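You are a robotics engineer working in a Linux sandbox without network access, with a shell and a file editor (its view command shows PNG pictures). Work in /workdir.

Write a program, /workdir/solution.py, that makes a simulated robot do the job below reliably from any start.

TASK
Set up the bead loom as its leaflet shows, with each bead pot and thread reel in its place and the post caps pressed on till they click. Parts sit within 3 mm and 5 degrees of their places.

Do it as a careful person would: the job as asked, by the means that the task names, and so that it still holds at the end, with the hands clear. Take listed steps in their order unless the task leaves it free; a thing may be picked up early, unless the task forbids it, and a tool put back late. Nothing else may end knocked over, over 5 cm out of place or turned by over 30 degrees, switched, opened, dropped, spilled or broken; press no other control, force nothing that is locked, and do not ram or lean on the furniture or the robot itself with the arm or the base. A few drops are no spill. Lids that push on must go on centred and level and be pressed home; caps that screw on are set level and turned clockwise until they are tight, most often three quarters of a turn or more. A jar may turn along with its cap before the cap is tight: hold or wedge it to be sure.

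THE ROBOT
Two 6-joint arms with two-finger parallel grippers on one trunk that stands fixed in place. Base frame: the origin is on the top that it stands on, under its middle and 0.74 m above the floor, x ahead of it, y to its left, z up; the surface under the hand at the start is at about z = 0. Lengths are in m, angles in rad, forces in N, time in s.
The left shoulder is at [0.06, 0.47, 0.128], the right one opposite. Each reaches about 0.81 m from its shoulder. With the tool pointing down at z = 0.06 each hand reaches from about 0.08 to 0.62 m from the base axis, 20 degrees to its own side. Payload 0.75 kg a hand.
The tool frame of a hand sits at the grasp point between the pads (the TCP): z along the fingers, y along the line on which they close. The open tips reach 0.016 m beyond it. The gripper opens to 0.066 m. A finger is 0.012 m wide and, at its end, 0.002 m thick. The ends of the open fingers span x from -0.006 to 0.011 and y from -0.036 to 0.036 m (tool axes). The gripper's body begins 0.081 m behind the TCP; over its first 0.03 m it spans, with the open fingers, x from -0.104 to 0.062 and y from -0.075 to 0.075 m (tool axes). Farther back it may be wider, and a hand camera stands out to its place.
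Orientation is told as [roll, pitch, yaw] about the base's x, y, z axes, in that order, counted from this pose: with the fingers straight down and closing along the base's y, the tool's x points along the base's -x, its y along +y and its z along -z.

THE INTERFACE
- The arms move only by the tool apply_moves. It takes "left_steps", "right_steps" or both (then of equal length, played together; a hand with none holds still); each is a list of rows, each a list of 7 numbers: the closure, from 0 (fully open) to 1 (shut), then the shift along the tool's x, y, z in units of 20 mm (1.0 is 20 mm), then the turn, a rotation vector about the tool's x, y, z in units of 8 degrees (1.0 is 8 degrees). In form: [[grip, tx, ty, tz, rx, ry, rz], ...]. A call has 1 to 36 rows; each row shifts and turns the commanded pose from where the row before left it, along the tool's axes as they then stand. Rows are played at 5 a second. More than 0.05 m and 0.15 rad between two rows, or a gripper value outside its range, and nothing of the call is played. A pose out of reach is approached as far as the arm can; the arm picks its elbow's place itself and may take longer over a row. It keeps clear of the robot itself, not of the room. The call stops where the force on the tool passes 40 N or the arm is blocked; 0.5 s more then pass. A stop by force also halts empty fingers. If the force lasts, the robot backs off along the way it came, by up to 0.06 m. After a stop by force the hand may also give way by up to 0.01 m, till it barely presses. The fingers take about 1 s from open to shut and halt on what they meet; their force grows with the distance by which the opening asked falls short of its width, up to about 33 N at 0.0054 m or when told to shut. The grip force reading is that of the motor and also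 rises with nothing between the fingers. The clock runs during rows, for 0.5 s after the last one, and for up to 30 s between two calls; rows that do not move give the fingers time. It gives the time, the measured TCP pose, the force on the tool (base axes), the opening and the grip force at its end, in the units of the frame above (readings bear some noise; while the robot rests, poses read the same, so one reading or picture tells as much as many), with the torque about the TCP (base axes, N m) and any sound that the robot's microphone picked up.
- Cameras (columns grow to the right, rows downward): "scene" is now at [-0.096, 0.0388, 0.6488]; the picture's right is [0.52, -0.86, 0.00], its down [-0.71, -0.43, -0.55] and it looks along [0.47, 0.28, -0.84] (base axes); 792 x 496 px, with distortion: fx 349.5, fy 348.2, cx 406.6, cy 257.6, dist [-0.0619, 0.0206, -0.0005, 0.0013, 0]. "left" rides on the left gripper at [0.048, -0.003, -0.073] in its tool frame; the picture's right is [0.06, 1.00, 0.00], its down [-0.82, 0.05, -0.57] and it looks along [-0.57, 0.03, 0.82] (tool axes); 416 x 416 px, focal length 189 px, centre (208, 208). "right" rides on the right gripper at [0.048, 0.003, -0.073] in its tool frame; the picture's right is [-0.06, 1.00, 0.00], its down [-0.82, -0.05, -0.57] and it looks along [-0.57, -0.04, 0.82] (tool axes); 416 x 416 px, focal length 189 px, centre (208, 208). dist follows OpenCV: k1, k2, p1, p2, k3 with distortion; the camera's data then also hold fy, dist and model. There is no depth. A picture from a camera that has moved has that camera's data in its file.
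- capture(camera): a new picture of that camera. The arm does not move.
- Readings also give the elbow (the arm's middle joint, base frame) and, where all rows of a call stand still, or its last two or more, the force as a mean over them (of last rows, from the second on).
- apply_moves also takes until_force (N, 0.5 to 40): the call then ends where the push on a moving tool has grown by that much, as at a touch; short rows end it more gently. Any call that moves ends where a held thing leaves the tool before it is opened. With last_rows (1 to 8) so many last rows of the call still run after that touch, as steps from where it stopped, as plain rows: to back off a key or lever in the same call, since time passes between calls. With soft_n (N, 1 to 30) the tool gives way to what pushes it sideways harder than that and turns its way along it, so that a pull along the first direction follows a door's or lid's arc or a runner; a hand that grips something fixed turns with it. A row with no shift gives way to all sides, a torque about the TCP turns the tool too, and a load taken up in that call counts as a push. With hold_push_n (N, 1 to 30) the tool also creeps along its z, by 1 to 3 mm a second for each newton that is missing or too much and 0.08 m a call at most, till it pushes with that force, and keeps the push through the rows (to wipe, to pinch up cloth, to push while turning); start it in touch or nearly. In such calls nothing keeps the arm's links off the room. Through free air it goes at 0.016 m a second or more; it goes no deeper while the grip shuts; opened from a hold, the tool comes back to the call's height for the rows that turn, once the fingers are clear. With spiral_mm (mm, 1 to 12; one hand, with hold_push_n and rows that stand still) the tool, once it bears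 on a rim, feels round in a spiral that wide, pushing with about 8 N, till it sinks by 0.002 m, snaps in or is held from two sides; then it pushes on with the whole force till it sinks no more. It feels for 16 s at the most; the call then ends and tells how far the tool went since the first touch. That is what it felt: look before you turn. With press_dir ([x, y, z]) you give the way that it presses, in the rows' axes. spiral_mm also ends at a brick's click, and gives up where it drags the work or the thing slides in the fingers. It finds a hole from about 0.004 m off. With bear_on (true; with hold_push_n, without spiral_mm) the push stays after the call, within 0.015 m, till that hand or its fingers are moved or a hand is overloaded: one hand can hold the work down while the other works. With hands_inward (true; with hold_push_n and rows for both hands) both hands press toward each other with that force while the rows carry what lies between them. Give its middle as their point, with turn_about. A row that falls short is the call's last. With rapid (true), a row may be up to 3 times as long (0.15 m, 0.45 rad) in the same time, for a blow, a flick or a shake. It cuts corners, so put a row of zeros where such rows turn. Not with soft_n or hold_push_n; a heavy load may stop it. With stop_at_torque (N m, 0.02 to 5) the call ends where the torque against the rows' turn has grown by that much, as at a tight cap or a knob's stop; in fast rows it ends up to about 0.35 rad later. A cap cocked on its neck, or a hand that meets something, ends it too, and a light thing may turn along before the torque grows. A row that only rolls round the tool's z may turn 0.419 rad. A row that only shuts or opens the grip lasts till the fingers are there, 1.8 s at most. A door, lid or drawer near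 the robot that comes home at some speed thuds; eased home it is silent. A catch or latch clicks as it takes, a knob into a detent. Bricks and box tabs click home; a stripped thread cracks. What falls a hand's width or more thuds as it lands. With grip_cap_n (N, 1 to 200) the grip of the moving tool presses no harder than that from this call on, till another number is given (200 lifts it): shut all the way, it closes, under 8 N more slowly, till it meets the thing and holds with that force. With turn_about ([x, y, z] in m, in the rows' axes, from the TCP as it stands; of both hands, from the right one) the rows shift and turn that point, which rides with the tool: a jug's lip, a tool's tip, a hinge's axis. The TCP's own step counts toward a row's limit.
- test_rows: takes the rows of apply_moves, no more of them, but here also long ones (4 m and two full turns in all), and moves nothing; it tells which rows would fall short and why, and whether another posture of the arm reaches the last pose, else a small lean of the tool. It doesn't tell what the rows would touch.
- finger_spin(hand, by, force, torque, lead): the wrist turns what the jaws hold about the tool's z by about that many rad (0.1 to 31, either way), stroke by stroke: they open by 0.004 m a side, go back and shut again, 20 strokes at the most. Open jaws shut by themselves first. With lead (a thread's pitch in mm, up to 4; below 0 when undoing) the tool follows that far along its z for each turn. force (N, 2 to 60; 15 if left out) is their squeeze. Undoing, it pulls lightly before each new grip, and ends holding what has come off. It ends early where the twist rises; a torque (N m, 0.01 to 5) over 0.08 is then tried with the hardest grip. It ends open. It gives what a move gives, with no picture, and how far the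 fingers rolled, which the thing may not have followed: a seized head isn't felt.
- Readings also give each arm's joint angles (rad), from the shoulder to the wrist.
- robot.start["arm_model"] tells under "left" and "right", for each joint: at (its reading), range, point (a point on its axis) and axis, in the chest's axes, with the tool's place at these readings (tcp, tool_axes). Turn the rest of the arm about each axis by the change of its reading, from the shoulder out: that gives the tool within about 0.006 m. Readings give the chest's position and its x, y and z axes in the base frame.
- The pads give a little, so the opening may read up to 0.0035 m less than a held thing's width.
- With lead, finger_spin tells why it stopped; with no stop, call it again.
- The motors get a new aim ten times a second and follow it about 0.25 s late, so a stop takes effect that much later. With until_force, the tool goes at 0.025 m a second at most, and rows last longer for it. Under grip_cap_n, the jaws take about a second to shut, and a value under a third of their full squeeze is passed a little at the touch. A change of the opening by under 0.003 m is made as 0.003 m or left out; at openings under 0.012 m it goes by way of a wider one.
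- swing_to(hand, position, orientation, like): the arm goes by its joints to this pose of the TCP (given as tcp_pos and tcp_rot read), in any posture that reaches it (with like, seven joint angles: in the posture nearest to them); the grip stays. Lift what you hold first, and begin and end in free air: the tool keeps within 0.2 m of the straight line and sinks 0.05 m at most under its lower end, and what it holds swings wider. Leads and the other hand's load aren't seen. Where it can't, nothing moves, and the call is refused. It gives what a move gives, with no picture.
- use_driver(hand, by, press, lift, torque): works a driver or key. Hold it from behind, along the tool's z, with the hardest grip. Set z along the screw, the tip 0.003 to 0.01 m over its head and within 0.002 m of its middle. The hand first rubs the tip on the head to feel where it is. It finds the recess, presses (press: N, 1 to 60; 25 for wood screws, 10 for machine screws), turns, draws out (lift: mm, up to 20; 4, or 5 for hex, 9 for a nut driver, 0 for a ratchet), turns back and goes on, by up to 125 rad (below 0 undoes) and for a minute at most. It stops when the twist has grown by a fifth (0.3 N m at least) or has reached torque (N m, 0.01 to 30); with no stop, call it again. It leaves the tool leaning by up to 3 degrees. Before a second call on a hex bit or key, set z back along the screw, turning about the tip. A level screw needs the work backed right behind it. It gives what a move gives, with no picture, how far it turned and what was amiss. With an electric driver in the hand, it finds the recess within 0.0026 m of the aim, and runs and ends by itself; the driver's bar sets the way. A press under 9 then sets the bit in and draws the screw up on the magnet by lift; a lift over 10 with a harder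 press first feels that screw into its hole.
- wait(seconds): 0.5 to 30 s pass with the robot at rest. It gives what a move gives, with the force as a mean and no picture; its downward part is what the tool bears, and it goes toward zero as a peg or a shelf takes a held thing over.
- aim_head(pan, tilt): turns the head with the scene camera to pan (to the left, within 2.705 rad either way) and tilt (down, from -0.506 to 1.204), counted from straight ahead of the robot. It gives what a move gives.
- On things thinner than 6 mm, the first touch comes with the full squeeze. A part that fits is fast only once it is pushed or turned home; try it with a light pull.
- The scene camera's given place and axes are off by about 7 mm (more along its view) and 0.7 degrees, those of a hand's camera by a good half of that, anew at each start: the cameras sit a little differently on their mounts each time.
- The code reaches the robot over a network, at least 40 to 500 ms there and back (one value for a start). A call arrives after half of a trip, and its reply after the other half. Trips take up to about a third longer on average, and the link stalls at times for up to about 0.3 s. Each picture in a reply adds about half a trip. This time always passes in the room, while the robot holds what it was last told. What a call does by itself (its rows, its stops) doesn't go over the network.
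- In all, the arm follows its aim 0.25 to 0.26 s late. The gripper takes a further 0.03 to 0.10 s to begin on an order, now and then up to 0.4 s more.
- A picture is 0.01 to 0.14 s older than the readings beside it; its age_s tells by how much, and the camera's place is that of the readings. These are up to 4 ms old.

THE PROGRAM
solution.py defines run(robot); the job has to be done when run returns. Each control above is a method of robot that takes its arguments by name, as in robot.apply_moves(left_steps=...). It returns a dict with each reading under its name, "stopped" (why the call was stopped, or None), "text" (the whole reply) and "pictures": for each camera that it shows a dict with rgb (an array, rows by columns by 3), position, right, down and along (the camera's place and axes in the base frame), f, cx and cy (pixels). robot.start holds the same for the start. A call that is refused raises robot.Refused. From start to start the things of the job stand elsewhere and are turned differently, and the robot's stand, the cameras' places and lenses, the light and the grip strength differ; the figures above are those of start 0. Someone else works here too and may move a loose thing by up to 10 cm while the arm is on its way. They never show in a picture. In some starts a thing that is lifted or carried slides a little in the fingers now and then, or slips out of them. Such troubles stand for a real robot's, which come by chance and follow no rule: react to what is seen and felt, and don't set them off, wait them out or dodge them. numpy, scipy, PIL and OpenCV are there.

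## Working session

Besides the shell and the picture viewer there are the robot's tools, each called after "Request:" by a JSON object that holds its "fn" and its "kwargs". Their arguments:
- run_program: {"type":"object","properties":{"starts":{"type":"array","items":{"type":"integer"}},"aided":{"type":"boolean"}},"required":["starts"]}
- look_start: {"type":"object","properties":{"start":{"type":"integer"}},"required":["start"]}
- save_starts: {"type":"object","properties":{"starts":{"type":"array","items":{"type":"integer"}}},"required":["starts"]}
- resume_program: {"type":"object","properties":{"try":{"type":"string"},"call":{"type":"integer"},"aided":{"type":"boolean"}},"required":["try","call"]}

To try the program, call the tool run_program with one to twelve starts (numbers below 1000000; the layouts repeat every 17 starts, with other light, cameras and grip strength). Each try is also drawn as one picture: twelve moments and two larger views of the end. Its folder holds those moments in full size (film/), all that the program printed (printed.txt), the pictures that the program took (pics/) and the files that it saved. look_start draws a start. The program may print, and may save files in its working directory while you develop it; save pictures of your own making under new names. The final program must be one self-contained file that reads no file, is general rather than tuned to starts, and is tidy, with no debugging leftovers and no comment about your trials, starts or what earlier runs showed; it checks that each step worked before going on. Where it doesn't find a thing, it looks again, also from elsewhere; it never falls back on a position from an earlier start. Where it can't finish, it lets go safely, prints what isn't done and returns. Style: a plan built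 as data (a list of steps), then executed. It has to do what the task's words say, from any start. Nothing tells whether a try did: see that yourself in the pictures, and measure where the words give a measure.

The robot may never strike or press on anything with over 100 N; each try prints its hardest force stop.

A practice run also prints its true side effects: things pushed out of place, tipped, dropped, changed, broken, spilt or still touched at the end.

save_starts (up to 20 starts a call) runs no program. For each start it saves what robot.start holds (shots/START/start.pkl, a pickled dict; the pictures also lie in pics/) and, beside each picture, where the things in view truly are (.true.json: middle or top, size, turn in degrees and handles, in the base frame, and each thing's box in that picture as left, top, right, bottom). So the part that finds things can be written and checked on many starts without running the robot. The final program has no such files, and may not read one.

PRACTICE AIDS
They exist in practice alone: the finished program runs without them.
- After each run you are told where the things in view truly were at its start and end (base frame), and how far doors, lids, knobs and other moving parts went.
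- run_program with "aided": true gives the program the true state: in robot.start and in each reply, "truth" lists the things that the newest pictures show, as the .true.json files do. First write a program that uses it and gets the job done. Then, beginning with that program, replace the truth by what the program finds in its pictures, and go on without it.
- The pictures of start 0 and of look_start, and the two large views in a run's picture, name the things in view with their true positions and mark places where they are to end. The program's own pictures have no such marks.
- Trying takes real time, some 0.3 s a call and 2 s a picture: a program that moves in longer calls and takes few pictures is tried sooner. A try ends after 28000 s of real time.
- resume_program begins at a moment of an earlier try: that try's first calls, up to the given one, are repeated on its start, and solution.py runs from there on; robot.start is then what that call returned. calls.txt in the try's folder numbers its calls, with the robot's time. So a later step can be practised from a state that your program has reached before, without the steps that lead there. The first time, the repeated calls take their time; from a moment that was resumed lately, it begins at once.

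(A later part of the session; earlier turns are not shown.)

```bash
cd /workdir && cat dev/x_caps.py && cat dev/hooks.py
```

```text
_full_run=run
def _cap(arm):
    T=[t for t in _LOG['now'] or [] if 'cap' in t['name'] and t['centre'][2]>0.05]
    return T[0] if T else None
def _trials(self,hold,step):
    bench, arm, load, depth = self.bench, hold.arm, self.bench.load, step.depth * MM
    like = inverse(bench.goal(step)) @ hold.part
    rng=np.random.default_rng(_START); mouth=upright(0,0,-0.0079)
    def part(height,d=np.zeros(3),c=np.zeros(3),out=0,tilt=0):
        return shifted(bench.goal(step) @ frame(None,out*c) @ mouth @ frame(turn(tilt*np.cross(UP,c))) @ inverse(mouth) @ like, height * UP+d)
    def tool(*a): return part(*a) @ load.tool()
    def error(): return difference(load.body(arm.pose).pose, bench.goal(step) @ like)
    def tr(R):
        c=_cap(arm); P=[t for t in _LOG['now'] or [] if 'post' in t['name'] and 'cap' not in t['name'] and t['centre'][2]>0.045]
        if not c or not P: return 'none'
        d=(np.array(c['centre'])-P[0]['centre'])
        return 'T %s h%.0f p%.0f'%(mm(np.r_[(R.T@d)[:2],c['centre'][2]-0.083]),1000*(c['foot_top_z'][1]-c['foot_top_z'][0]),1000*(P[0]['foot_top_z'][1]-P[0]['foot_top_z'][0]))
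    self.travel(arm, tool(0.05))
    for n in range(16):
        s='IJKL'[(n+_START)%4]; a=rng.uniform(0,6.28); d=rng.uniform(0.0003,0.0022)*np.array([np.cos(a),np.sin(a),0])
        tilt,out,over=dict(I=(14,4.2,3),J=(20,4.2,3),K=(26,4.2,3),L=(20,4.2,5.5))[s]; tilt=np.radians(tilt); out*=MM; over*=MM; half=0.0085*np.sin(tilt)
        self.check_load(arm); self.check_loom(arm)
        cs=[unit(np.array([a,b,0.])) for a in BOTH for b in BOTH]; rng.shuffle(cs)
        c=max(cs,key=lambda c:min(0.05,arm.margin(tool(depth,d,c,out,tilt))))
        if arm.margin(tool(depth,d,c,out,tilt))<-0.02: break
        arm.anchor()
        arm.follow((tool(depth + 0.04,d,c,out,tilt), 0.015))
        arm.follow((tool(depth + 0.03,d,c,out,tilt), 0.005))
        arm.creep(tool(depth + 0.021,d,c,out,tilt), tool(depth + 0.012,d,c,out,tilt))
        self.check_loom(arm)
        arm.creep(tool(depth + half+0.004,d,c,out,tilt), tool(depth + half+0.0005,d,c,out,tilt))
        G=bench.goal(step)[:3,:3]; R=G@np.diag([np.sign(c[0]),np.sign(c[1]),1]); wc=G@c
        rad=np.degrees(wrapped(np.arctan2(wc[1],wc[0])-arm.chain.angles(arm.pose)[0]))
        def state(): return mm(R.T@error()[:3])+' '+tr(R)+' F'+str(np.round(R.T@arm.force).astype(int))
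        def pressed(stages):
            aims=[]; base=arm.aim; first=tool(depth,d,c,*stages[0][:2])
            for (o0,t0,_),(o1,t1,k) in zip(stages,stages[1:]):
                aims+=[nudged(base,difference(tool(depth,d,c,o0+(o1-o0)*u,t0+(t1-t0)*u),first)) for u in np.arange(1,k+1)/k]
            arm._play(aims,may_stop=True,hold_push_n=push,press_dir=[float(v) for v in arm.pose[:3,:3].T@-UP]); arm._lose_aim()
        s0=state()
        arm.follow((nudged(tool(depth+half,d,c,-over,tilt),arm.bias),0.002),may_stop=True); s1=state()
        arm.follow(*[(nudged(tool(depth+half*(1-2*u)-0.001*u,d,c,-over,tilt*(1-u)),arm.bias),0.01) for u in np.arange(1,9)/8],may_stop=True); s1+=' -> '+state()
        arm.follow((nudged(tool(0.002,d,c,0,0),arm.bias),0.002),may_stop=True)
        log('TRIAL',s,'lean %.0f dir %.0f'%(np.degrees(load.lean),rad),s0,'->',s1,'->',state(),arm.sounds)
        if arm.sounds: break
        bench.calibration.loosen("loom", [0.002, 0.002, 0.01])
        arm.follow((shifted(arm.pose, 0.045 * UP), 0.008))
    raise KeyboardInterrupt
def run(robot):
    global _START
    _START=int(os.getcwd().split('start')[-1])
    robot=Logged(robot); job=Job(robot,PLAN); watch(job); b=job.bench
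    try:
        for arm in b.arms: arm.learn_mount(robot.start["pictures"][arm.side])
        job.prepare()
        caps=[np.array(t['centre']) for t in robot.start['truth'] if 'cap' in t['name']]
        post=PLAN[7+_START%4]; cap=PLAN[13+_START%4]
        job.persist(post,lambda: job.advance(post),lambda: job.is_done(post))
        Job.insert=_trials
        keep=[p for p in b.loose if p.kind.name=='cap' and any(length(p.at-c)<0.02 for c in caps)]
        for p in b.loose:
            if p.kind.name=='cap' and p not in keep and keep: p.kind=Kind('cap',p.kind.size,p.kind.solids)
        b.missing=lambda: []
        for _ in range(8): job.advance(cap)
    except KeyboardInterrupt: pass
    except Exception: log_crash()
    log_end()
# development logging; exec'd at the top of the dev build
import os, pickle, time as _time
_LOG={'file':None,'n':0,'robot':None,'job':None,'calls':[], 'truth':None}
def mm(v):
    v=np.asarray(v,float); return '['+' '.join('%.1f'%(x*1000) for x in v[:3])+(' | '+' '.join('%.1f'%np.degrees(x) for x in v[3:]) if len(v)>3 else '')+']'
def log(*a):
    if _LOG['robot'] is None: return
    if _LOG['file'] is None: _LOG['file']=open('log.txt','w')
    r=_LOG['robot']; print('%4d c%d'%(r.clock,r.count),*a,file=_LOG['file'],flush=True)
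class Logged:
    def __init__(s,robot):
        s._r=robot; s.start=robot.start; s.Refused=robot.Refused; s.clock=0; s.count=0; _LOG['robot']=s; s.dump=open('calls.pkl','wb')
        pickle.dump({k:v for k,v in robot.start.items() if k!='pictures'},s.dump)
    def __getattr__(s,name):
        def call(**k):
            s.count+=1
            r=getattr(s._r,name)(**k); s.clock=r.get('clock',s.clock)
            _LOG['now']=r.get('truth')
            if name=='capture': _LOG['truth']=r.get('truth')
            job=_LOG['job']
            pickle.dump((name,k,{a:b for a,b in r.items() if a not in('pictures',)},[a.aim.copy() for a in job.bench.arms] if job else None),s.dump); s.dump.flush()
            odd={a:b for a,b in r.items() if a=='heard' or 'reach' in a or 'leant' in a}
            if odd or r.get('stopped') and 'as was asked' not in r['stopped']: log('!!',name,(r.get('stopped') or '')[:110],odd)
            return r
        return call
def watch(job): _LOG['job']=job
def _overlay(view,bodies,others,zoom):
    im=view.rgb.copy(); edge=cv2.morphologyEx(view.hidden,cv2.MORPH_GRADIENT,np.ones((2,2),np.uint8))>0; im[edge]=(0,0,255)
    im=cv2.resize(im,None,fx=zoom,fy=zoom,interpolation=cv2.INTER_CUBIC)
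    o=Outline(view,bodies,others,3.0)
    if len(o.points):
        px=o.pixels(view.pose,[b.pose for b in bodies]); off,q=o.match(px,2)
        for p,f,k in zip(px,off,q):
            cv2.circle(im,tuple(np.rint(((p+0.5)*zoom-0.5)*4).astype(int).tolist()),3,(0,255,0) if k>0.3 and abs(f)<1 else (255,0,255),-1,cv2.LINE_AA,2)
    return im
def _truth_error(b):
    T=[t for t in _LOG['truth'] or [] if b.kind.shape in t['name'] and ('cap' in t['name'])==(b.kind.shape=='cap')]
    if not T: return ''
    t=min(T,key=lambda t:length(np.array(t['centre'])[:2]-b.at[:2])); d=b.at-np.array(t['centre'])
    if b.kind is LOOM: d[2]=0
    return '%s err %s %.1f'%(b.kind.name,mm(d),0 if b.kind.round else np.degrees(wrapped(yaw_of(b.pose)-np.radians(t['yaw']),np.pi)))
def _save(tag,view,bodies,others,im):
    os.makedirs('v',exist_ok=True); _LOG['n']+=1; name='%03d_%s'%(_LOG['n'],tag)
    cv2.imwrite('v/%s.jpg'%name,im[:,:,::-1],[cv2.IMWRITE_JPEG_QUALITY,85])
    job=_LOG['job']
    pickle.dump(dict(png=cv2.imencode('.png',view.rgb)[1],hidden=cv2.imencode('.png',view.hidden)[1],pose=view.pose,told=view.told_pose,focal=view.focal,centre=view.centre,dist=view.dist,
        bodies=[(b.kind.name,b.pose) for b in bodies],others=[(b.kind.name,b.pose) for b in others],truth=_LOG['truth'],state=job.bench.calibration.state.copy(),
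        tool=job.active.pose if job.active else None,width=job.active.width if job.active else None),open('v/%s.pkl'%name,'wb'))
    return name
def log_view(tag,view,bodies,others,text):
    if _LOG['robot'] is None: return
    name=_save(tag,view,bodies,others,_overlay(view,bodies,others,1.5))
    log(name,text,'; '.join(_truth_error(b) for b in bodies[:1]+[b for b in bodies[1:2] if b.kind is LOOM]))
def log_survey(bench,view,wanted):
    if _LOG['robot'] is None: return
    im=_overlay(view,bench.things(),[],1.5)
    for k in bench.clutter: cv2.line(im,*[tuple(np.int32(1.5*view.project(k.pose[:3,3]+a*k.half[2]*UP)).tolist()) for a in BOTH],(255,255,0))
    log(_save('survey',view,bench.things(),[],im),'missing',[k.name for k in wanted],'leaflets',len(bench.leaflets),'merits',' '.join('%s:%.2f'%(p.kind.shape,getattr(p,'merit',0)) for p in bench.loose[-4:]),'cpu %.0f'%_time.process_time())
    if _LOG['truth']: log('   ','; '.join(_truth_error(b) for b in bench.things()[:1]+bench.loose[:3]))
def log_move(step,m,load=None):
    if isinstance(m,Drag): log('==',step,'DRAG',m.pick.arm.side,mm(m.pick.part[:3,3]),mm(m.pull))
    elif not m.pick.arm or not m.put.arm: log('==',step,'NO WAY',mm(m.part.at))
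    elif load: log('-- put','RELAY at %s'%mm(m.put.part[:3,3]) if m.rest else 'final','cost %.1f'%m.put.cost)
    else: log('==',step,m.part.kind.name if m.part.kind is not step.kind else '','ASKEW' if m.part.askew else '','RELAY to %s'%mm(m.put.part[:3,3]) if m.rest else 'final',m.pick.arm.side,'from',mm(m.part.at),'axis',m.pick.grip.axis,'spot %d'%m.pick.grip.spot,'lean %.0f roll %.2f cost %.1f %.1f %.1f'%(np.degrees(m.pick.grip.lean),m.pick.roll,m.pick.cost,m.put.cost,m.rest),'cpu %.0f'%_time.process_time())
def truth_near(pose):
    T=[t for t in _LOG.get('now') or [] if length(np.array(t['centre'])-pose[:3,3])<0.02]
    return ' '.join('%s %s yaw %.0f z %s'%(t['name'].split()[-1],t['centre'],t['yaw'],t['foot_top_z']) for t in T)
def log_crash():
    import traceback; log('CRASH',traceback.format_exc()); print('CRASH',traceback.format_exc().splitlines()[-1])
def log_end():
    job=_LOG['job']; log('END done',len(job.bench.done),'clicked',len(job.clicked),'cpu %.0f'%_time.process_time())

def checkpoint(job,step):
    """dev: state for resume_program"""
    if _LOG['robot'] is None: return
    b=job.bench; os.makedirs('cp',exist_ok=True)
    def body(p): return (p.kind.name,p.pose,p.askew)
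    d=dict(belief=b.calibration.belief,done=[job.plan.index(s) for s in b.done],clicked=[job.plan.index(s) for s in job.clicked],loose=[body(p) for p in b.loose],leaflets=[p.pose for p in b.leaflets],
        clutter=[(k.pose,k.half) for k in b.clutter],head=b.head,active=job.active and job.active.side,load=b.load and (b.load.kind.name,b.load.axis,b.load.lean,b.load.spot,b.load.pose,b.load.askew),
        arms=[{k:getattr(a,k) for k in('aim','wish','aim_known','heading','closure','told_mount','bias','wall','sounds')} for a in b.arms],start={k:v for k,v in _LOG['robot'].start.items() if k!='pictures'})
    pickle.dump(d,open('cp/%04d.pkl'%_LOG['robot'].count,'wb'))
def restore(robot,path):
    d=pickle.load(open(path,'rb')); now=robot.start
    pic=dict(rgb=np.zeros((4,4,3),np.uint8),f=1,cx=1,cy=1,right=[1,0,0],down=[0,1,0],along=[0,0,1],position=[0,0,0])
    robot.start=dict(d['start'],pictures=dict(left=pic,right=pic)); job=Job(robot,PLAN); b=job.bench; watch(job)
    robot.count=int(os.path.basename(path)[:4])
    b.calibration.belief=d['belief']; b.done=[PLAN[i] for i in d['done']]; job.clicked=[PLAN[i] for i in d['clicked']]
    b.loose=[Body(KINDS[k],p,a) for k,p,a in d['loose']]; b.leaflets=[Body(LEAFLET,p) for p in d['leaflets']]; b.clutter=[Block(*k) for k in d['clutter']]
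    b.head=d['head']; b.loom_found=job.ready=True
    if d['load']: b.load=Load(KINDS[d['load'][0]],*d['load'][1:])
    for a,s in zip(b.arms,d['arms']):
        a.__dict__.update(s); a.reply=now
        if a.side==d['active']: job.active=a
    return job
```

```bash
cd /workdir && cat src/e_arm.py src/a_geometry.py
```

```text
# ---------------------------------------------------------------- the robot

SIDES = ("left", "right")
TOOL_DOWN = np.diag([-1.0, 1.0, -1.0])
WIDEST = 0.066
NEAREST_WALL = 0.58     # the y that the room's left wall is taken to have until it has been seen
BIAS_STEP = np.array([0.003, 0.003, 0.004, 0.01, 0.01, 0.01])
ROW_SHIFT, ROW_TURN, ROWS_A_CALL = 0.02, np.radians(8), 36


class Setback(Exception):
    """Something did not go as planned; the step may be tried again."""


def about_y(angle):
    return turn([0, angle, 0])


def about_z(angle):
    return turn([0, 0, angle])


class Chain:
    """An arm's kinematics. Its angles: waist, upper arm (from upright), elbow's bend, forearm roll, wrist pitch, tool roll."""
    WAIST_INWARD, WAIST_OUTWARD = 1.3, 0.6

    def __init__(self, start, side):
        model = start["arm_model"][side]
        points = np.array([*model["point"], model["tcp"]])[[1, 3, 5, 7]]
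        self.shoulder = points[0] + start["chest position"]
        self.upper, self.fore, self.hand = np.linalg.norm(np.diff(points, axis=0), axis=1)
        waist = sorted(np.sign(self.shoulder[1]) * np.array([-self.WAIST_INWARD, self.WAIST_OUTWARD]))
        self.limits = np.array([waist, (-1.2, 1.33), (0.42, 2.75), (-1.4, 1.4), (0.25, 2.1), (-2.93, 2.93)])

    def angles(self, pose):
        x, y, z = pose[:3, 3] - self.hand * pose[:3, 2] - self.shoulder
        cosine = (x * x + y * y + z * z - self.upper ** 2 - self.fore ** 2) / (2 * self.upper * self.fore)
        waist, bend = math.atan2(y, x), math.acos(max(-1.0, min(1.0, cosine)))
        upper = math.atan2(math.hypot(x, y), z) - math.atan2(self.fore * math.sin(bend), self.upper + self.fore * math.cos(bend))
        wrist = (about_z(waist) @ about_y(upper + bend)).T @ pose[:3, :3]
        return np.array([waist, upper, bend, math.atan2(wrist[1, 2], wrist[0, 2]),
                         math.acos(max(-1.0, min(1.0, wrist[2, 2]))), math.atan2(wrist[2, 1], -wrist[2, 0])])

    def joints(self, angles):
        """The places of the shoulder, the elbow and the wrist, and the tool's pose."""
        waist, upper, bend, roll, pitch, spin = angles
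        forearm = about_z(waist) @ about_y(upper + bend)
        elbow = self.shoulder + self.upper * (about_z(waist) @ about_y(upper))[:, 2]
        wrist = elbow + self.fore * forearm[:, 2]
        tool = forearm @ about_z(roll) @ about_y(pitch) @ about_z(spin)
        return self.shoulder, elbow, wrist, frame(tool, wrist + self.hand * tool[:, 2])

    def pose(self, angles):
        return self.joints(angles)[3]

    def leftmost(self, angles):
        """The greatest y that the wrist or the upper arm comes to; the latter runs 0.2 rad behind the line to the elbow."""
        waist, upper, bend = angles[:3]
        corner = self.upper * math.sin(upper - 0.2) * math.sin(waist) + 0.068 * math.cos(waist) + 0.015 * abs(math.sin(waist))
        wrist = (self.upper * math.sin(upper) + self.fore * math.sin(upper + bend)) * math.sin(waist) + 0.05
        return self.shoulder[1] + max(corner, wrist)


class Calibration:
    """A Kalman filter over what the readings leave unknown: joint offsets, flex, camera mounts and the loom's pose."""
    ARM = {"offsets": [0.025] * 5 + [0.05], "mount": [0.004] * 3 + [0.005] * 3, "flex": [0.0007] * 3 + [0.003] * 3}

    def __init__(self):
        spreads = {(side, name): spread for side in SIDES for name, spread in self.ARM.items()}
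        spreads.update(scene=[0.005, 0.005, 0.01, 0.009, 0.009, 0.009], loom=[0.02, 0.02, 0.05])
        ends = np.cumsum([len(spread) for spread in spreads.values()])
        self.slots = {name: slice(end - len(spread), end) for (name, spread), end in zip(spreads.items(), ends)}
        self.first = np.concatenate(list(spreads.values())) ** 2
        self.state, self.spread = np.zeros(len(self.first)), np.diag(self.first)

    def __getitem__(self, name):
        return self.state[self.slots[name]]

    @property
    def belief(self):
        return self.state.copy(), self.spread.copy()

    @belief.setter
    def belief(self, belief):
        self.state, self.spread = (part.copy() for part in belief)

    def loom_pose(self):
        return LOOM.standing(*self["loom"])

    def fade(self, name, kept):
        """Keeps only a share of what is known of some unknowns."""
        slot = self.slots[name]
        self.spread[slot] *= kept
        self.spread[:, slot] *= kept
        self.spread[slot, slot] += np.diag(self.first[slot]) * (1 - kept ** 2)
        if name != "loom":
            self.state[slot] *= kept

    def loosen(self, name, spreads):
        """Allows for a change in some unknowns."""
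        self.spread[self.slots[name], self.slots[name]] += np.diag(np.square(spreads))

    def learn(self, view, bodies, others, predict):
        """Takes a view in, and tells how much of the bodies' outline it bears out.

        `predict` gives the camera's pose and that of the first body, which carries the rest."""
        state, (camera, pose) = self.state, predict()
        slopes = []
        for step in np.eye(len(state)) * 1e-5:
            self.state = state + step
            slopes.append(np.r_[difference(predict()[0], camera), difference(predict()[1], pose)] / 1e-5)
        slope = np.array(slopes).T
        prior = slope @ self.spread @ slope.T + np.eye(12) * 1e-10
        riders = [inverse(bodies[0].pose) @ body.pose for body in bodies]

        def model(values):
            return nudged(camera, values[:6]), [nudged(pose, values[6:]) @ rider for rider in riders]
        fit = locate(view, bodies, others, model, prior, trust=0.15)
        gain = self.spread @ slope.T @ np.linalg.inv(prior)
        spread = self.spread - gain @ (prior - fit.spread) @ gain.T
        self.belief = state + gain @ fit.values, (spread + spread.T) / 2
        return fit.support @ fit.seen / max(fit.seen.sum(), 100)


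class Arm:
    """Moves one arm and looks through its camera, in true poses as far as the calibration knows them."""

    def __init__(self, robot, side, calibration):
        self.robot, self.side, self.calibration = robot, side, calibration
        self.chain, self.reply = Chain(robot.start, side), robot.start
        self.aim, self.wish, self.aim_known = self.reading, self.reading, False     # as commanded, and as meant to be read
        self.heading, self.closure = np.zeros(6), 0.0
        self.told_mount = inverse(self.reading) @ View(robot.start["pictures"][side]).told_pose
        self.bias, self.sounds, self.wall = np.zeros(6), [], NEAREST_WALL

    @property
    def reading(self):
        rotation = Rotation.from_euler("xyz", self.reply[self.side + "_tcp_rot"]).as_matrix()
        return frame(rotation @ TOOL_DOWN, self.reply[self.side + "_tcp_pos"])

    @property
    def width(self):
        return self.reply[self.side + "_width"]

    @property
    def force(self):
        return self.reply[self.side + "_contact_force"]

    @property
    def pose(self):
        return self.true_of(self.reading)

    @property
    def target(self):
        return self.true_of(self.wish)

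    @property
    def mount(self):
        return nudged(self.told_mount, self.calibration[self.side, "mount"])

    def true_of(self, reading):
        pose = self.chain.pose(self.chain.angles(reading) + self.calibration[self.side, "offsets"])
        return nudged(pose, self.calibration[self.side, "flex"])

    def reading_for(self, pose):
        angles = self.chain.angles(nudged(pose, -self.calibration[self.side, "flex"]))
        return self.chain.pose(angles - self.calibration[self.side, "offsets"])

    def margin(self, pose):
        """How far the joints stay from their limits at the pose; below zero where it is out of reach."""
        angles, limits = self.chain.angles(pose), self.chain.limits
        read = angles - self.calibration[self.side, "offsets"]
        return min((read - limits[:, 0]).min(), (limits[:, 1] - read).min(), 6 * (self.wall - self.chain.leftmost(angles)))

    def _take(self, reply):
        self.reply = reply
        self.sounds += [str(reply["heard"])] if reply.get("heard") else []
        short = any("out of reach" in name for name in reply)
        if short or reply["stopped"]:
            self._lose_aim()
        return "out of reach" if short else reply["stopped"]

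    def _lose_aim(self):
        self.aim, self.wish, self.aim_known = self.reading, self.reading, False

    def _play(self, aims, may_stop=False, **options):
        rows = []
        for aim in aims:
            start, step = self.aim, difference(aim, self.aim)
            count = int(np.ceil(max(length(step[:3]) / 0.048, length(step[3:]) / 0.145, 1e-6)))
            for number in range(count):
                after = nudged(start, step * (number + 1) / count)
                row, self.aim = inverse(self.aim) @ after, after
                rows.append([float(value) for value in (self.closure, *row[:3, 3] / ROW_SHIFT, *turn_vector(row[:3, :3]) / ROW_TURN)])
            self.calibration.fade((self.side, "flex"), np.exp(-length(step[:3]) / 0.4 - length(step[3:]) / 2.8))
        for first in range(0, len(rows), ROWS_A_CALL):
            trouble = self._take(self.robot.apply_moves(**{self.side + "_steps": rows[first:first + ROWS_A_CALL]}, **options))
            if trouble and not may_stop:
                raise Setback(f"the {self.side} arm stopped: {trouble}")
            if trouble:
                return

    def _aim_for(self, wish):
        """The command that makes up for the shoulder's and the elbow's sag, which is greater when they lift."""
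        angles = self.chain.angles(wish)
        self.heading, self.wish = np.clip(self.heading + (angles - self.chain.angles(self.wish)) / 0.003, -1, 1), wish
        lever, lifting = np.sin(angles[1]), (1 - self.heading) / 2
        return self.chain.pose(angles - [0, 0.002 + 0.007 * lever + (0.025 + 0.009 * lever) * lifting[1], 0.016 * lifting[2] - 0.003, 0, 0, 0])

    def follow(self, *legs, **options):
        """Goes straight from pose to pose; a leg is a pose and the length of its rows."""
        aims = []
        for pose, pace in legs:
            start, step = self.wish, difference(self.reading_for(pose), self.wish)
            count = int(np.ceil(max(length(step[:3]) / pace, length(step[3:]) / 0.14, 1e-6)))
            aims += [self._aim_for(nudged(start, step * (number + 1) / count)) for number in range(count)]
        self._play(aims, **options)

    def creep(self, *stages):
        """Goes slowly through the poses; after each, it aims off by as much as the joints have lagged."""
        for pose in stages:
            self.follow((nudged(pose, self.bias), 0.0035))
            log("  creep", mm(difference(self.pose, pose)), "bias", mm(self.bias))  #D
            if self.pose[2, 3] > pose[2, 3] + 0.007:
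                raise Setback(f"the {self.side} hand has come down on something")
            self.bias = self.bias + 0.8 * np.clip(difference(pose, self.pose), -BIAS_STEP, BIAS_STEP)

    def press(self, newtons, way, rows=6, **options):
        """Pushes along `way` with a held force."""
        self._play([self.aim] * rows, may_stop=True, hold_push_n=newtons,
                   press_dir=[float(value) for value in self.pose[:3, :3].T @ way], **options)
        self._lose_aim()

    def touch(self, way, newtons):
        """Goes along `way` till the push has grown by so much, and gives way again."""
        self._play([shifted(self.aim, way * share) for share in np.linspace(0, 1, 1 + int(np.ceil(length(way) / 0.002)))[1:]],
                   may_stop=True, until_force=newtons)
        self._lose_aim()

    def anchor(self):
        """In free air, gives the arm an absolute command where the last one isn't known."""
        self.bias = np.zeros(6)
        if not self.aim_known:
            self._lose_aim()
            angles = Rotation.from_matrix(self.aim[:3, :3] @ TOOL_DOWN).as_euler("xyz")
            try:
                self.aim_known = True
                self._take(self.robot.swing_to(hand=self.side, position=self.aim[:3, 3].tolist(), orientation=angles.tolist(),
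                                               like=list(self.reply[self.side + "_joint angles"])))
            except self.robot.Refused:
                self.aim_known = False

    def set_opening(self, opening):
        """The opening that the next rows ask for."""
        self.closure = float(np.clip(1 - opening / WIDEST, 0, 1))

    def grip(self, opening):
        self.set_opening(opening)
        self._play([self.aim] * 2)

    def look(self, picture=None):
        """A view from the hand, with the fingers masked, and a function that tells the tool's pose in it."""
        view = View(picture or self.robot.capture(camera=self.side)["pictures"][self.side])
        reading = view.told_pose @ inverse(self.told_mount)
        view.pose = self.mount
        for side, finger in zip(BOTH, fingers(self.width)):
            root = (np.array([[29, 5.5, -48], [29, 65, -48], [29, 5.5, -64], [-26, 7, -54], [-26, 7, -72]]) * MM
                    + [0, self.width / 2, 0]) * [1, side, 1]
            mask = np.zeros_like(view.hidden)
            for corners in (np.vstack([finger.corners, root[3:]]), root):
                cv2.fillConvexPoly(mask, cv2.convexHull(np.int32(view.project(corners))), 1)
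            view.hidden |= np.maximum.accumulate(mask[:, ::side], 1)[:, ::side]
        view.hidden = cv2.dilate(view.hidden, np.ones((5, 5), np.uint8))
        view.pose = self.true_of(reading) @ self.mount
        return view, lambda: self.true_of(reading)

    def learn_mount(self, picture):
        """Finds where the camera sits on the hand from the fingers' outline."""
        view, place = View(picture), upright(0, 0, 1)
        view.hidden[235:] = 1
        hand = Body(Kind("fingers", (0, 0, 0), fingers(self.width)), place)
        before = self.calibration.belief
        if self.calibration.learn(view, [hand], [], lambda: (place @ self.mount, place)) < 0.4:
            self.calibration.belief = before
import functools
import itertools
import math
from dataclasses import dataclass, field

import cv2
import numpy as np
from scipy.spatial.transform import Rotation

cv2.setNumThreads(1)

MM = 0.001
UP = np.array([0.0, 0.0, 1.0])


# ---------------------------------------------------------------- poses

def turn(vector):
    """Rotation matrix of a rotation vector."""
    return cv2.Rodrigues(np.asarray(vector, float))[0]


def turn_vector(matrix):
    return Rotation.from_matrix(matrix).as_rotvec()


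def frame(rotation=None, position=(0, 0, 0)):
    pose = np.eye(4)
    if rotation is not None:
        pose[:3, :3] = rotation
    pose[:3, 3] = position
    return pose


def upright(x, y, z=0.0, yaw=0.0):
    return frame(turn([0, 0, yaw]), (x, y, z))


def inverse(pose):
    return frame(pose[:3, :3].T, -pose[:3, :3].T @ pose[:3, 3])


def carry(pose, points):
    return np.asarray(points) @ pose[:3, :3].T + pose[:3, 3]


def shifted(pose, shift):
    return frame(pose[:3, :3], pose[:3, 3] + shift)


def nudged(pose, step):
    """The pose shifted by step[:3] and turned about its origin by step[3:], both in the outer axes."""
    return frame(turn(step[3:]) @ pose[:3, :3], pose[:3, 3] + step[:3])


def difference(pose, other):
    """The step that nudges `other` into `pose`."""
    return np.r_[pose[:3, 3] - other[:3, 3], turn_vector(pose[:3, :3] @ other[:3, :3].T)]


def yaw_of(pose):
    return np.arctan2(pose[1, 0], pose[0, 0])


def lean_of(pose):
    return np.arccos(np.clip(pose[2, 2], -1, 1))


def wrapped(angle, period=2 * np.pi):
    return (angle + period / 2) % period - period / 2


def length(vector):
    return float(np.linalg.norm(vector))


def unit(vectors):
    return vectors / np.linalg.norm(vectors, axis=-1, keepdims=True)


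# ---------------------------------------------------------------- solids

class Prism:
    """A convex outline drawn out along z (sizes in mm), with convex hollows cut out of it."""

    def __init__(self, outline, bottom, top, paint=None, place=None, hollows=(), top_outline=None):
        outline = np.asarray(outline, float)
        above = outline if top_outline is None else np.asarray(top_outline, float)
        n = len(outline)
        corners = np.vstack([np.c_[outline, np.full(n, bottom)], np.c_[above, np.full(n, top)]]) * MM
        if place is not None:
            corners = carry(place, corners)
        this, after = np.arange(n), (np.arange(n) + 1) % n
        axis = np.cross(corners[1] - corners[0], corners[2] - corners[1])
        normals = np.vstack([np.cross(corners[after] - corners[this], corners[this + n] - corners[this]), -axis, axis])
        self.normals = normals / np.linalg.norm(normals, axis=1)[:, None]
        self.offsets = (self.normals * corners[np.r_[this, 0, n]]).sum(1)
        self.ends = np.vstack([np.c_[this, after], np.c_[this + n, after + n], np.c_[after, after + n]])
        self.faces = np.vstack([np.c_[this, np.full(n, n)], np.c_[this, np.full(n, n + 1)], np.c_[this, after]])
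        self.smooth = np.r_[np.zeros(2 * n, bool), np.full(n, n > 8)]
        self.corners, self.paint, self.hollows = corners, paint, hollows
        self.middle = corners.mean(0)
        self.radius = np.linalg.norm(corners - self.middle, axis=1).max()

    def _span(self, origin, rays):
        slope = rays @ self.normals.T
        slope[np.abs(slope) < 1e-12] = 1e-12
        reach = (self.offsets - self.normals @ origin) / slope
        entry, leave = np.where(slope < 0, reach, -np.inf), np.where(slope > 0, reach, np.inf)
        return entry.max(1), leave.min(1), entry.argmax(1), leave.argmin(1)

    def cast(self, origin, rays):
        """How far each unit ray goes before it meets the prism, and the normal there."""
        near, far, face, _ = self._span(origin, rays)
        normal = self.normals[face]
        for hollow in self.hollows:
            start, end, _, wall = hollow._span(origin, rays)
            inside = (start <= near + 1e-6) & (near < end)
            near = np.where(inside, end + 2e-6, near)
            normal[inside] = -hollow.normals[wall[inside]]
        return np.where((near < far) & (near > 0), near, np.inf), normal

    def edges(self, eye):
        """End points of the edges that may show from `eye`."""
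        found = []
        for prism in (self, *self.hollows):
            facing = (prism.normals @ eye > prism.offsets)[prism.faces]
            shows = facing.any(1) if prism is self else np.ones(len(facing), bool)
            shows &= ~prism.smooth | (facing[:, 0] != facing[:, 1])
            found.append(prism.corners[prism.ends[shows]])
        return np.vstack(found)

    def depth_outside(self, points):
        """A lower bound of each point's distance from the prism; below zero inside it."""
        return (points @ self.normals.T - self.offsets).max(1)


def oblong(width, depth, x=0.0, y=0.0):
    return np.array([[-1, -1], [1, -1], [1, 1], [-1, 1]]) * [width / 2, depth / 2] + [x, y]


def disc(diameter, x=0.0, y=0.0, sides=28):
    angle = np.arange(sides) * 2 * np.pi / sides
    return np.c_[np.cos(angle), np.sin(angle)] * diameter / 2 + [x, y]
```

```bash
cd /workdir && cat src/g_bench.py src/h_moves.py
```

```text
# ---------------------------------------------------------------- the table as a whole

HEAD_VIEWS = [(0.25, 1.1), (-0.3, 1.15), (0.7, 1.1)]       # pan and tilt
LEAST_SUPPORT = 0.43        # the share of the loom's outline that a view has to bear out


@dataclass(eq=False)
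class Step:
    """Puts a part in its place: its middle, in mm from the middle of the board's top. It goes in by `depth` mm."""
    part: str
    place: tuple
    depth: float
    clicks: bool = False

    @property
    def kind(self):
        return KINDS[self.part]

    def __str__(self):
        return f"{self.part} at {self.place[0]}, {self.place[1]} mm"


def overlap(body, other, gap=0.0):
    """Whether two things' footprints come closer than the gap."""
    outlines = [cv2.convexHull(np.float32(np.vstack([carry(thing.pose, solid.corners) for solid in thing.solids])[:, :2] / MM))[:, 0]
                for thing in (body, other)]
    if length(body.at[:2] - other.at[:2]) > length(body.kind.half) + length(other.kind.half) + gap:
        return False
    sides = np.vstack([np.roll(outline, 1, 0) - outline for outline in outlines])
    mine, theirs = (outline @ unit(sides[:, ::-1] * [1, -1]).T for outline in outlines)
    return np.maximum(mine.min(0) - theirs.max(0), theirs.min(0) - mine.max(0)).max() * MM < gap


class Bench:
    """What is known of the loom, the parts on it, the loose parts and the other things on the table."""

    def __init__(self, robot, plan):
        self.robot, self.plan, self.calibration = robot, plan, Calibration()
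        self.arms = [Arm(robot, side, self.calibration) for side in SIDES]
        self.done, self.loose, self.leaflets, self.clutter, self.doubted = [], [], [], [], []
        self.head, self.loom_found, self.load = None, False, None

    def goal(self, step):
        return self.calibration.loom_pose() @ frame(None, (step.place + BOARD_TOP * UP) * MM)

    def assembly(self, ahead=()):
        """The loom with the parts that are on it, and those of the steps `ahead`."""
        steps = dict.fromkeys([*self.done, *ahead])
        return [Body(LOOM, self.calibration.loom_pose())] + [Body(step.kind, self.goal(step)) for step in steps]

    def things(self, *without, ahead=()):
        loom = self.assembly(ahead) if self.loom_found else []
        return loom + self.leaflets + [part for part in self.loose if part not in without]

    def obstacles(self, *without, ahead=()):
        blocks = [block for thing in self.things(*without, ahead=ahead) for block in Block.around(thing)]
        return Obstacles(fixed_blocks(self.arms) + self.clutter + blocks)

    def is_free(self, body, without=None, gap=-0.004):
        return not any(overlap(body, thing, gap) for thing in self.things(without))

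    def has_room_for_loom(self):
        """Whether the loom, where it is taken to be, is clear of everything but the loose parts."""
        loom = self.assembly()[0]
        board = carry(loom.pose, np.mgrid[-1:1:21j, -1:1:9j, 0:1].reshape(3, -1).T * LOOM.half)
        blocks = fixed_blocks(self.arms) + self.clutter + [block for leaflet in self.leaflets for block in Block.around(leaflet)]
        return Obstacles(blocks).gaps(board).min() > -0.005

    def learn_loom(self, view, camera, others=()):
        """Fits the loom and the parts on it to a view; `camera` tells the view's pose under the calibration."""
        calibration, before = self.calibration, self.calibration.belief
        fits = [(LEAST_SUPPORT, before)]
        for slack in (0, 0.003, 0.008):
            calibration.belief = before
            calibration.loosen("loom", [slack, slack, 5 * slack])
            support = calibration.learn(view, self.assembly(), [*self.loose, *others], lambda: (camera(), calibration.loom_pose()))
            fits.append((support - 8 * slack, calibration.belief))
            if support > 0.66:
                break
        self.last_support = [round(fit[0], 2) for fit in fits[1:]]  #D
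        support, calibration.belief = max(fits, key=lambda fit: fit[0])
        view.pose = camera()
        return support > LEAST_SUPPORT

    # ------------------------------------------------------------ from the head

    def head_view(self, aim):
        if aim != self.head:
            self.robot.aim_head(pan=aim[0], tilt=aim[1])
            self.head = aim
        view = View(self.robot.capture(camera="scene")["pictures"]["scene"])

        def camera():
            return view.told_pose @ nudged(np.eye(4), self.calibration["scene"])
        view.pose = camera()
        mask_robot(view, self.arms)
        self.loom_found = self.loom_found and self.learn_loom(view, camera)
        if not self.loom_found:
            loom = Finder(view).find_loom()
            if loom.support > 0.4:
                self.calibration.fade("loom", 0)
                self.calibration["loom"][:] = *loom.at[:2], yaw_of(loom.pose)
                self.loom_found = self.learn_loom(view, camera)
        return view

    def trust_in(self, sighting):
        doubts = sum(doubt.kind is sighting.kind and length(doubt.at - sighting.at) < 0.015 for doubt in self.doubted)
        return sighting.merit * 0.8 ** doubts

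    def missing(self):
        """The kinds of the parts whose places are not known, one entry for each part."""
        wanted = [step.kind for step in self.plan if step not in self.done]
        for part in self.loose + [self.load] * bool(self.load):
            wanted.remove(part.kind)
        return wanted

    def admit(self, part):
        if part.kind in self.missing() and (part.askew or self.is_free(part)):
            self.loose.append(part)

    def gather(self, finder):
        """Takes the likeliest sightings of the missing parts for these parts."""
        wanted = self.missing()
        sightings = [sighting for kind in dict.fromkeys(wanted) for sighting in finder.find(kind, 2 * wanted.count(kind) + 3)]
        for sighting in sorted(sightings, key=self.trust_in, reverse=True):
            if self.trust_in(sighting) > 0.4:
                self.admit(sighting)

    def survey(self):
        """Finds the loom, the leaflets and the loose parts afresh, turning the head while any are missing."""
        earlier, first = self.loose, None
        self.loose = [part for part in earlier if part.askew]
        for aim in HEAD_VIEWS:
            view = self.head_view(aim)
            if self.loom_found:
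                finder = Finder(view, self.assembly())
                first = first or finder
                if not self.done and finder is first:
                    self.arms[0].wall = self.arms[1].wall = find_wall(finder) or self.arms[0].wall
                    log("wall %.3f" % self.arms[0].wall)  #D
                for leaflet in [] if self.leaflets else finder.find_leaflets():
                    self.leaflets += [leaflet] * self.is_free(leaflet)
                self.gather(finder)
                log_survey(self, view, self.missing())  #D
                if not self.missing():
                    break
        for part in earlier:
            if part not in self.doubted + self.loose:
                self.admit(part)
        if not self.loom_found:
            raise Setback("the loom is not in sight")
        self.clutter = unknown_blocks(first, self.things(), self.arms[0].wall)

    # ------------------------------------------------------------ from a hand

    def spot(self, arm, part, shift):
        """Looks from the hand for a loose part that should be within about `shift` of where it was last seen."""
        view, tool = arm.look()
        if Outline(view, self.assembly()[:1], self.things()[1:]).strength.sum() > 120 and not self.learn_loom(view, lambda: tool() @ arm.mount):
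            log_view("loom", view, self.assembly(), self.loose, "not seen while spotting")  #D
            raise Setback("the loom is not where it was")
        kind, finder = part.kind, Finder(view, [thing for thing in self.things(part) if thing.kind is not LEAFLET])
        swing = 0 if kind.round else min(1.5 * shift / length(kind.half), 0.8)
        guesses = [spun(part.pose, angle) for angle in ((0, np.pi / 2) if kind.shape in ("post", "cap") else (0,))]
        found = [finder.settle(finder.confirm(kind, pose, shift, swing)) for pose in guesses]
        if max(sighting.merit for sighting in found) < 0.5:
            found += [finder.settle(other) for other in finder.find(kind, 4, near=part.at, within=0.13) if self.is_free(other, part)]
        best = max(found, key=lambda sighting: sighting.merit)
        log_view("spot", view, [best], finder.known, "merit %.2f support %.2f moved %s" % (best.merit, best.support, mm(difference(best.pose, part.pose))))  #D
        if best.merit < 0.33 or best.support < 0.5:
            self.doubted.append(part)
            raise Setback(f"the {kind.name} is not where it was")
        part.pose = best.pose

    def fit_load(self, view, tool):
        """Finds how the load sits in the fingers, which it may have slid in."""
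        load, camera, pivot, others = self.load, view.pose, frame(None, GRIP_POINT), self.things()

        def fit_from(start, spread):
            def in_hand(values):
                return pivot @ nudged(np.eye(4), start + values) @ inverse(pivot) @ load.pose
            fit = locate(view, [load.body(tool)], others, lambda values: (camera, [tool @ in_hand(values)]), spread, 0.15)
            slide = length((start + fit.values) * [100, 0, 100, 0, 8, 0])
            return fit.support[0] - 0.06 * np.sqrt(slide), in_hand(fit.values)
        fits = [fit_from(np.zeros(6), [0.001, 0.0004, 0.0012, 0.006, 0.012, 0.006])]
        twists = np.arange(-3, 4) * 0.12 if load.askew else [0]
        for drop, twist in itertools.product((-0.004, 0.001, 0.006), twists) if fits[0][0] < 0.8 else ():
            fits.append(fit_from(np.array([0, 0, drop, 0, twist, 0]), [0.002, 0.0004, 0.002, 0.01, 0.04, 0.01]))
        score, best = max(fits, key=lambda fit: fit[0])
        log("held first %.2f best %.2f change %s" % (fits[0][0], score, mm(difference(best, load.pose))))  #D
        if score > 0.3:
            load.pose = best

    def shows_in_place(self, view, step):
        """Whether a view shows the step's part in its place, rather than off it or not fully in."""
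        camera, goal, others = view.pose, self.goal(step), self.things()
        part = others.pop(1 + self.done.index(step))

        def fit_from(start):
            fit = locate(view, [part], others, lambda values: (camera, [nudged(goal, start + values)]), [0.002] * 3 + [0.04] * 3, 0.15)
            return fit.support[0] * (fit.seen[0] > 30) - 8 * start[2], start + fit.values
        support, off = max((fit_from(np.r_[0, 0, height, 0, 0, 0]) for height in (0, 0.005, 0.01)), key=lambda fit: fit[0])
        log_view("check", view, [Body(step.kind, nudged(goal, off))], others, "%s support %.2f off %s" % (step, support, mm(off)))  #D
        return support > 0.5 and length(off[:3]) < 0.0025 and length(off[3:]) < np.radians(4)

    def reopen(self, step):
        """Counts the step's part as loose again, lying somehow on its place."""
        self.done.remove(step)
        self.loose.append(Body(step.kind, shifted(self.goal(step), 0.004 * UP), askew=True))


# ---------------------------------------------------------------- choosing moves

RELAY_COST = 2.5


@dataclass
class Move:
    """A part taken up and put down with one grip."""
    part: Body
    pick: Hold
    put: Hold
    rest: float = 0.0       # the cost of what is left to do where it doesn't end in the part's place

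    @property
    def cost(self):
        return self.pick.cost + self.put.cost + self.rest


@dataclass
class Drag:
    """The loom slid along the table by a hold on one corner."""
    pick: Hold
    pull: np.ndarray

    def loom_after(self, loom, share):
        """The loom's x, y and yaw after a share of the pull; it trails behind the corner."""
        step, gyration = share * self.pull[:2] / 4, 0.012
        for count in range(4):
            lever = self.pick.part[:2, 3] + count * step - loom[:2]
            shift = (gyration * step + lever * (lever @ step)) / (gyration + lever @ lever)
            loom = loom + np.r_[shift, (lever[0] * shift[1] - lever[1] * shift[0]) / gyration]
        return loom

    def tool_after(self, loom, share):
        return nudged(self.pick.tool, np.r_[share * self.pull, 0, 0, (self.loom_after(loom, share) - loom)[2]])


def cheapest(options):
    return min(options, key=lambda option: option.cost)


class Planner:
    """Chooses the hand and the grip, and what has to be done first where no grip will do."""

    def __init__(self, bench):
        self.bench, self.failed = bench, []

    def hold(self, arm, grip, poses, obstacles, rolls=ROLLS[:1]):
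        return best_hold(arm, grip, poses, obstacles, rolls, [hold.tool for hold in self.failed if hold.arm is arm])

    def holds(self, kind, pose, obstacles, picking=False):
        """The best hold for each arm and grip."""
        poses = like_poses(kind, pose)
        return (self.hold(arm, grip, poses, obstacles, grip.rolls if picking else ROLLS[:1])
                for grip in Grip.all_for(kind) for arm in self.bench.arms)

    def can_pick(self, part, *without, ahead=()):
        obstacles = self.bench.obstacles(part, *without, ahead=ahead)
        return any(hold.cost < TOUCH_COST for hold in self.holds(part.kind, part.pose, obstacles, True))

    def can_put(self, step, *without):
        obstacles = self.bench.obstacles(*without, ahead=self.bench.plan[:self.bench.plan.index(step)])
        return any(hold.cost < TOUCH_COST for hold in self.holds(step.kind, self.bench.goal(step), obstacles))

    def free_spots(self, part):
        """Spots on the table where the part could stand, the roomiest first."""
        obstacles = self.bench.obstacles(part)
        spots = np.mgrid[0.14:0.46:0.025, -0.2:0.5:0.025].reshape(2, -1).T
        room = np.array([obstacles.gaps(np.array([[x, y, 0.005], [x, y, 0.03]])).min() for x, y in spots])
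        return [spots[number] for number in np.argsort(-room) if room[number] > part.kind.half[:2].min() + 0.016]

    def relay(self, best, part, picks, puts):
        """A move cheaper than `best`, if there is one, that stands the part where another grip or the other hand takes it on."""
        bench, kind = self.bench, part.kind
        picks, puts = (sorted((hold for hold in holds if hold.arm), key=lambda hold: hold.cost)[:4] for holds in (picks, puts))
        if not picks or not puts:
            return best
        now, later = bench.obstacles(part), bench.obstacles(part, ahead=bench.plan)
        choices = list(itertools.product(self.free_spots(part), [0] if kind.round else np.arange(6) * np.pi / 6))
        for count, ((x, y), yaw) in enumerate(choices):
            if best.cost < RELAY_COST + picks[0].cost + puts[0].cost + 1 + 4 * count / len(choices):
                break
            pose = kind.standing(x, y, yaw)
            poses = like_poses(kind, pose)
            rest = RELAY_COST + min(put.cost + self.hold(put.arm, put.grip, poses, later).cost for put in puts)
            if rest + picks[0].cost < best.cost and bench.is_free(Body(kind, pose), part, 0.016):
                best = cheapest([best, *(Move(part, pick, self.hold(pick.arm, pick.grip, poses, now), rest) for pick in picks)])
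        return best

    def bring(self, part, step, direct=True):
        """The move that brings a loose part to the step's place, or to where it is easier to take from."""
        obstacles = self.bench.obstacles(part)
        picks = list(self.holds(part.kind, part.pose, obstacles, True))
        puts = list(self.holds(part.kind, self.bench.goal(step), obstacles))
        best = cheapest(Move(part, pick, put if direct and not part.askew else Hold(np.inf)) for pick, put in zip(picks, puts))
        return best, picks, puts

    def step_for(self, kind):
        return next(step for step in self.bench.plan if step.kind is kind and step not in self.bench.done)

    def set_aside(self, part):
        move, picks, puts = self.bring(part, self.step_for(part.kind), direct=False)
        return self.relay(move, part, picks, puts)

    def first_move(self, step, parts):
        """What an empty hand should do for the step: mostly, to bring one of the parts."""
        bench, goal = self.bench, self.bench.goal(step)
        options = sorted((self.bring(part, step) for part in [part for part in parts if part.askew] or parts), key=lambda option: option[0].cost)
        best = options[0][0]
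        for move, picks, puts in options:
            best = self.relay(best, move.part, picks, puts)
        others = [part for part in bench.loose if part is not best.part]
        near_goal, near_part = ([part for part in others if length(part.at - spot) < 0.18] for spot in (goal[:3, 3], best.part.at))
        if not self.can_put(step, best.part):
            in_the_way = [part for part in near_goal if self.can_put(step, best.part, part)]
            drag = not in_the_way and self.drag(step)
            if drag:
                return drag
        elif best.pick.cost > TOUCH_COST:
            in_the_way = [part for part in near_part if self.can_pick(best.part, part)]
        else:
            in_the_way = [part for part in near_goal if not self.can_pick(part, *others, best.part, ahead=[step])]
        moves = (self.set_aside(part) for part in in_the_way)
        return next((move for move in moves if max(move.pick.cost, move.put.cost) < TOUCH_COST), best)

    def next_move(self, step, arm):
        """Where the part in the hand should be put down."""
        bench, load, obstacles = self.bench, self.bench.load, self.bench.obstacles()
        direct = load.kind is step.kind and not load.askew
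        goal = bench.goal(step if direct else self.step_for(load.kind))
        put = self.hold(arm, load, like_poses(load.kind, goal), obstacles) if direct else Hold(np.inf)
        move = Move(load.body(arm.pose), Hold(0, arm, load), put)
        return self.relay(move, move.part, [move.pick], self.holds(load.kind, goal, obstacles))

    def poke(self, step):
        """The hold that presses most nearly straight on a placed part."""
        poses, obstacles = turns_of(self.bench.goal(step), np.pi / 10), self.bench.obstacles()
        return cheapest(self.hold(arm, Poke(step.kind, "y", lean), poses, obstacles) for arm in self.bench.arms for lean in LEANS)

    def drag(self, step):
        """The least drag that lets the hands get at all places that are left, if there is one."""
        bench, obstacles = self.bench, self.bench.obstacles()
        loom, drags = bench.calibration["loom"], []
        start = loom.copy()
        for post in (post for post in bench.plan if post.part == "post"):
            kind = post.kind if post in bench.done else PEG
            hold = cheapest(self.holds(kind, shifted(bench.goal(post), (kind.half - post.kind.half)[2] * UP), obstacles))
            drags += [Drag(hold, reach * about_z(angle)[:, 0]) for reach in np.arange(0.02, 0.15, 0.015)
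                      for angle in np.arange(12) * np.pi / 6 if hold.cost < TOUCH_COST]

        def effort(drag):
            change = drag.loom_after(start, 1) - start
            return max(length(change[:2]) / 0.05, abs(change[2]) / 0.52) + drag.pick.cost / 30

        def will_do(drag):
            loom[:] = drag.loom_after(start, 0.85)
            return (drag.pick.arm.margin(drag.tool_after(start, 1)) > 0 and bench.has_room_for_loom()
                    and all(self.can_put(other, *bench.loose) for other in [step, *bench.plan] if other not in bench.done))
        best = next(filter(will_do, sorted(drags, key=effort)), None)
        loom[:] = start
        return best


def path_through(arm, stations):
    """Tool poses a row apart that lead by the joints from station to station, never lower than the straight way."""
    chain, poses = arm.chain, []
    for start, end in zip(stations, stations[1:]):
        first, last = chain.angles(start), chain.angles(end)
        count = int(np.ceil(max(length(end[:3, 3] - start[:3, 3]) / 0.035, length(last - first) / 0.125, 1)))
        for share in np.arange(1, count + 1) / count:
            pose = chain.pose(first + share * (last - first))
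            pose = shifted(pose, max(start[2, 3] + share * (end[2, 3] - start[2, 3]) - pose[2, 3], 0) * UP)
            outward = about_z(chain.angles(pose)[0])[:, 0]
            pushed = (shifted(pose, out * outward) for out in np.arange(0, 0.15, 0.004))
            poses.append(next((pose for pose in pushed if chain.leftmost(chain.angles(pose)) < arm.wall), pose))
    return poses


def clear_path(arm, goal, obstacles, load=None):
    """A path to the goal that keeps the hand and its load clear of things."""
    chain, start = arm.chain, arm.target
    points = hand_points(round(arm.width / MM))[0]
    if load:
        points = np.vstack([points, *(carry(load.pose, solid.corners) for solid in load.kind.solids)])

    def clearance(poses):
        return min(obstacles.gaps(carry(pose, points)).min() for pose in poses)

    def drawn_in(pose, share):
        angles = chain.angles(pose)
        return chain.pose(angles + share * (np.r_[angles[0], -0.2, 1.7, 0, 1.6, angles[5]] - angles))
    enough, best = min(0.025, 0.9 * clearance([start, goal])), (-np.inf, None)
    for share in (0, 0.3, 0.6, 1):
        path = path_through(arm, [start, drawn_in(start, share), drawn_in(goal, share), goal] if share else [start, goal])
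        best = max(best, (clearance(path), path), key=lambda option: option[0])
        if best[0] >= enough:
            break
    return best[1]


def viewpoints(arm, spots, heights, obstacles, most):
    """Tool poses from which the hand's camera looks at one of the spots, in postures that differ as much as may be."""
    poses, taken = [], []
    for spot, height, yaw, lean in itertools.product(spots, heights, np.arange(-3, 3.1, 0.5), (-0.6, -0.3, 0, 0.3)):
        rotation = about_z(yaw) @ about_y(lean) @ TOOL_DOWN
        sight = rotation @ unit(np.array([-0.35, 0, 1]))
        pose = frame(rotation, spot + sight * (height - spot[2]) / sight[2])
        if arm.margin(pose) > 0.12 and abs(arm.chain.angles(pose)[5]) < 1.8 and obstacles.crowding(pose, WIDEST) == 0:
            poses.append(pose)
    angles = np.reshape([arm.chain.angles(pose) for pose in poses], (-1, 6)) * [2, 2, 2, 1, 1, 0.5]
    while len(taken) < min(most, len(poses)):
        apart = np.linalg.norm(angles[:, None] - (angles[taken] if taken else angles.mean(0)), axis=2).min(1)
        taken.append(apart.argmax() if taken else apart.argmin())
    return [poses[number] for number in taken]
```

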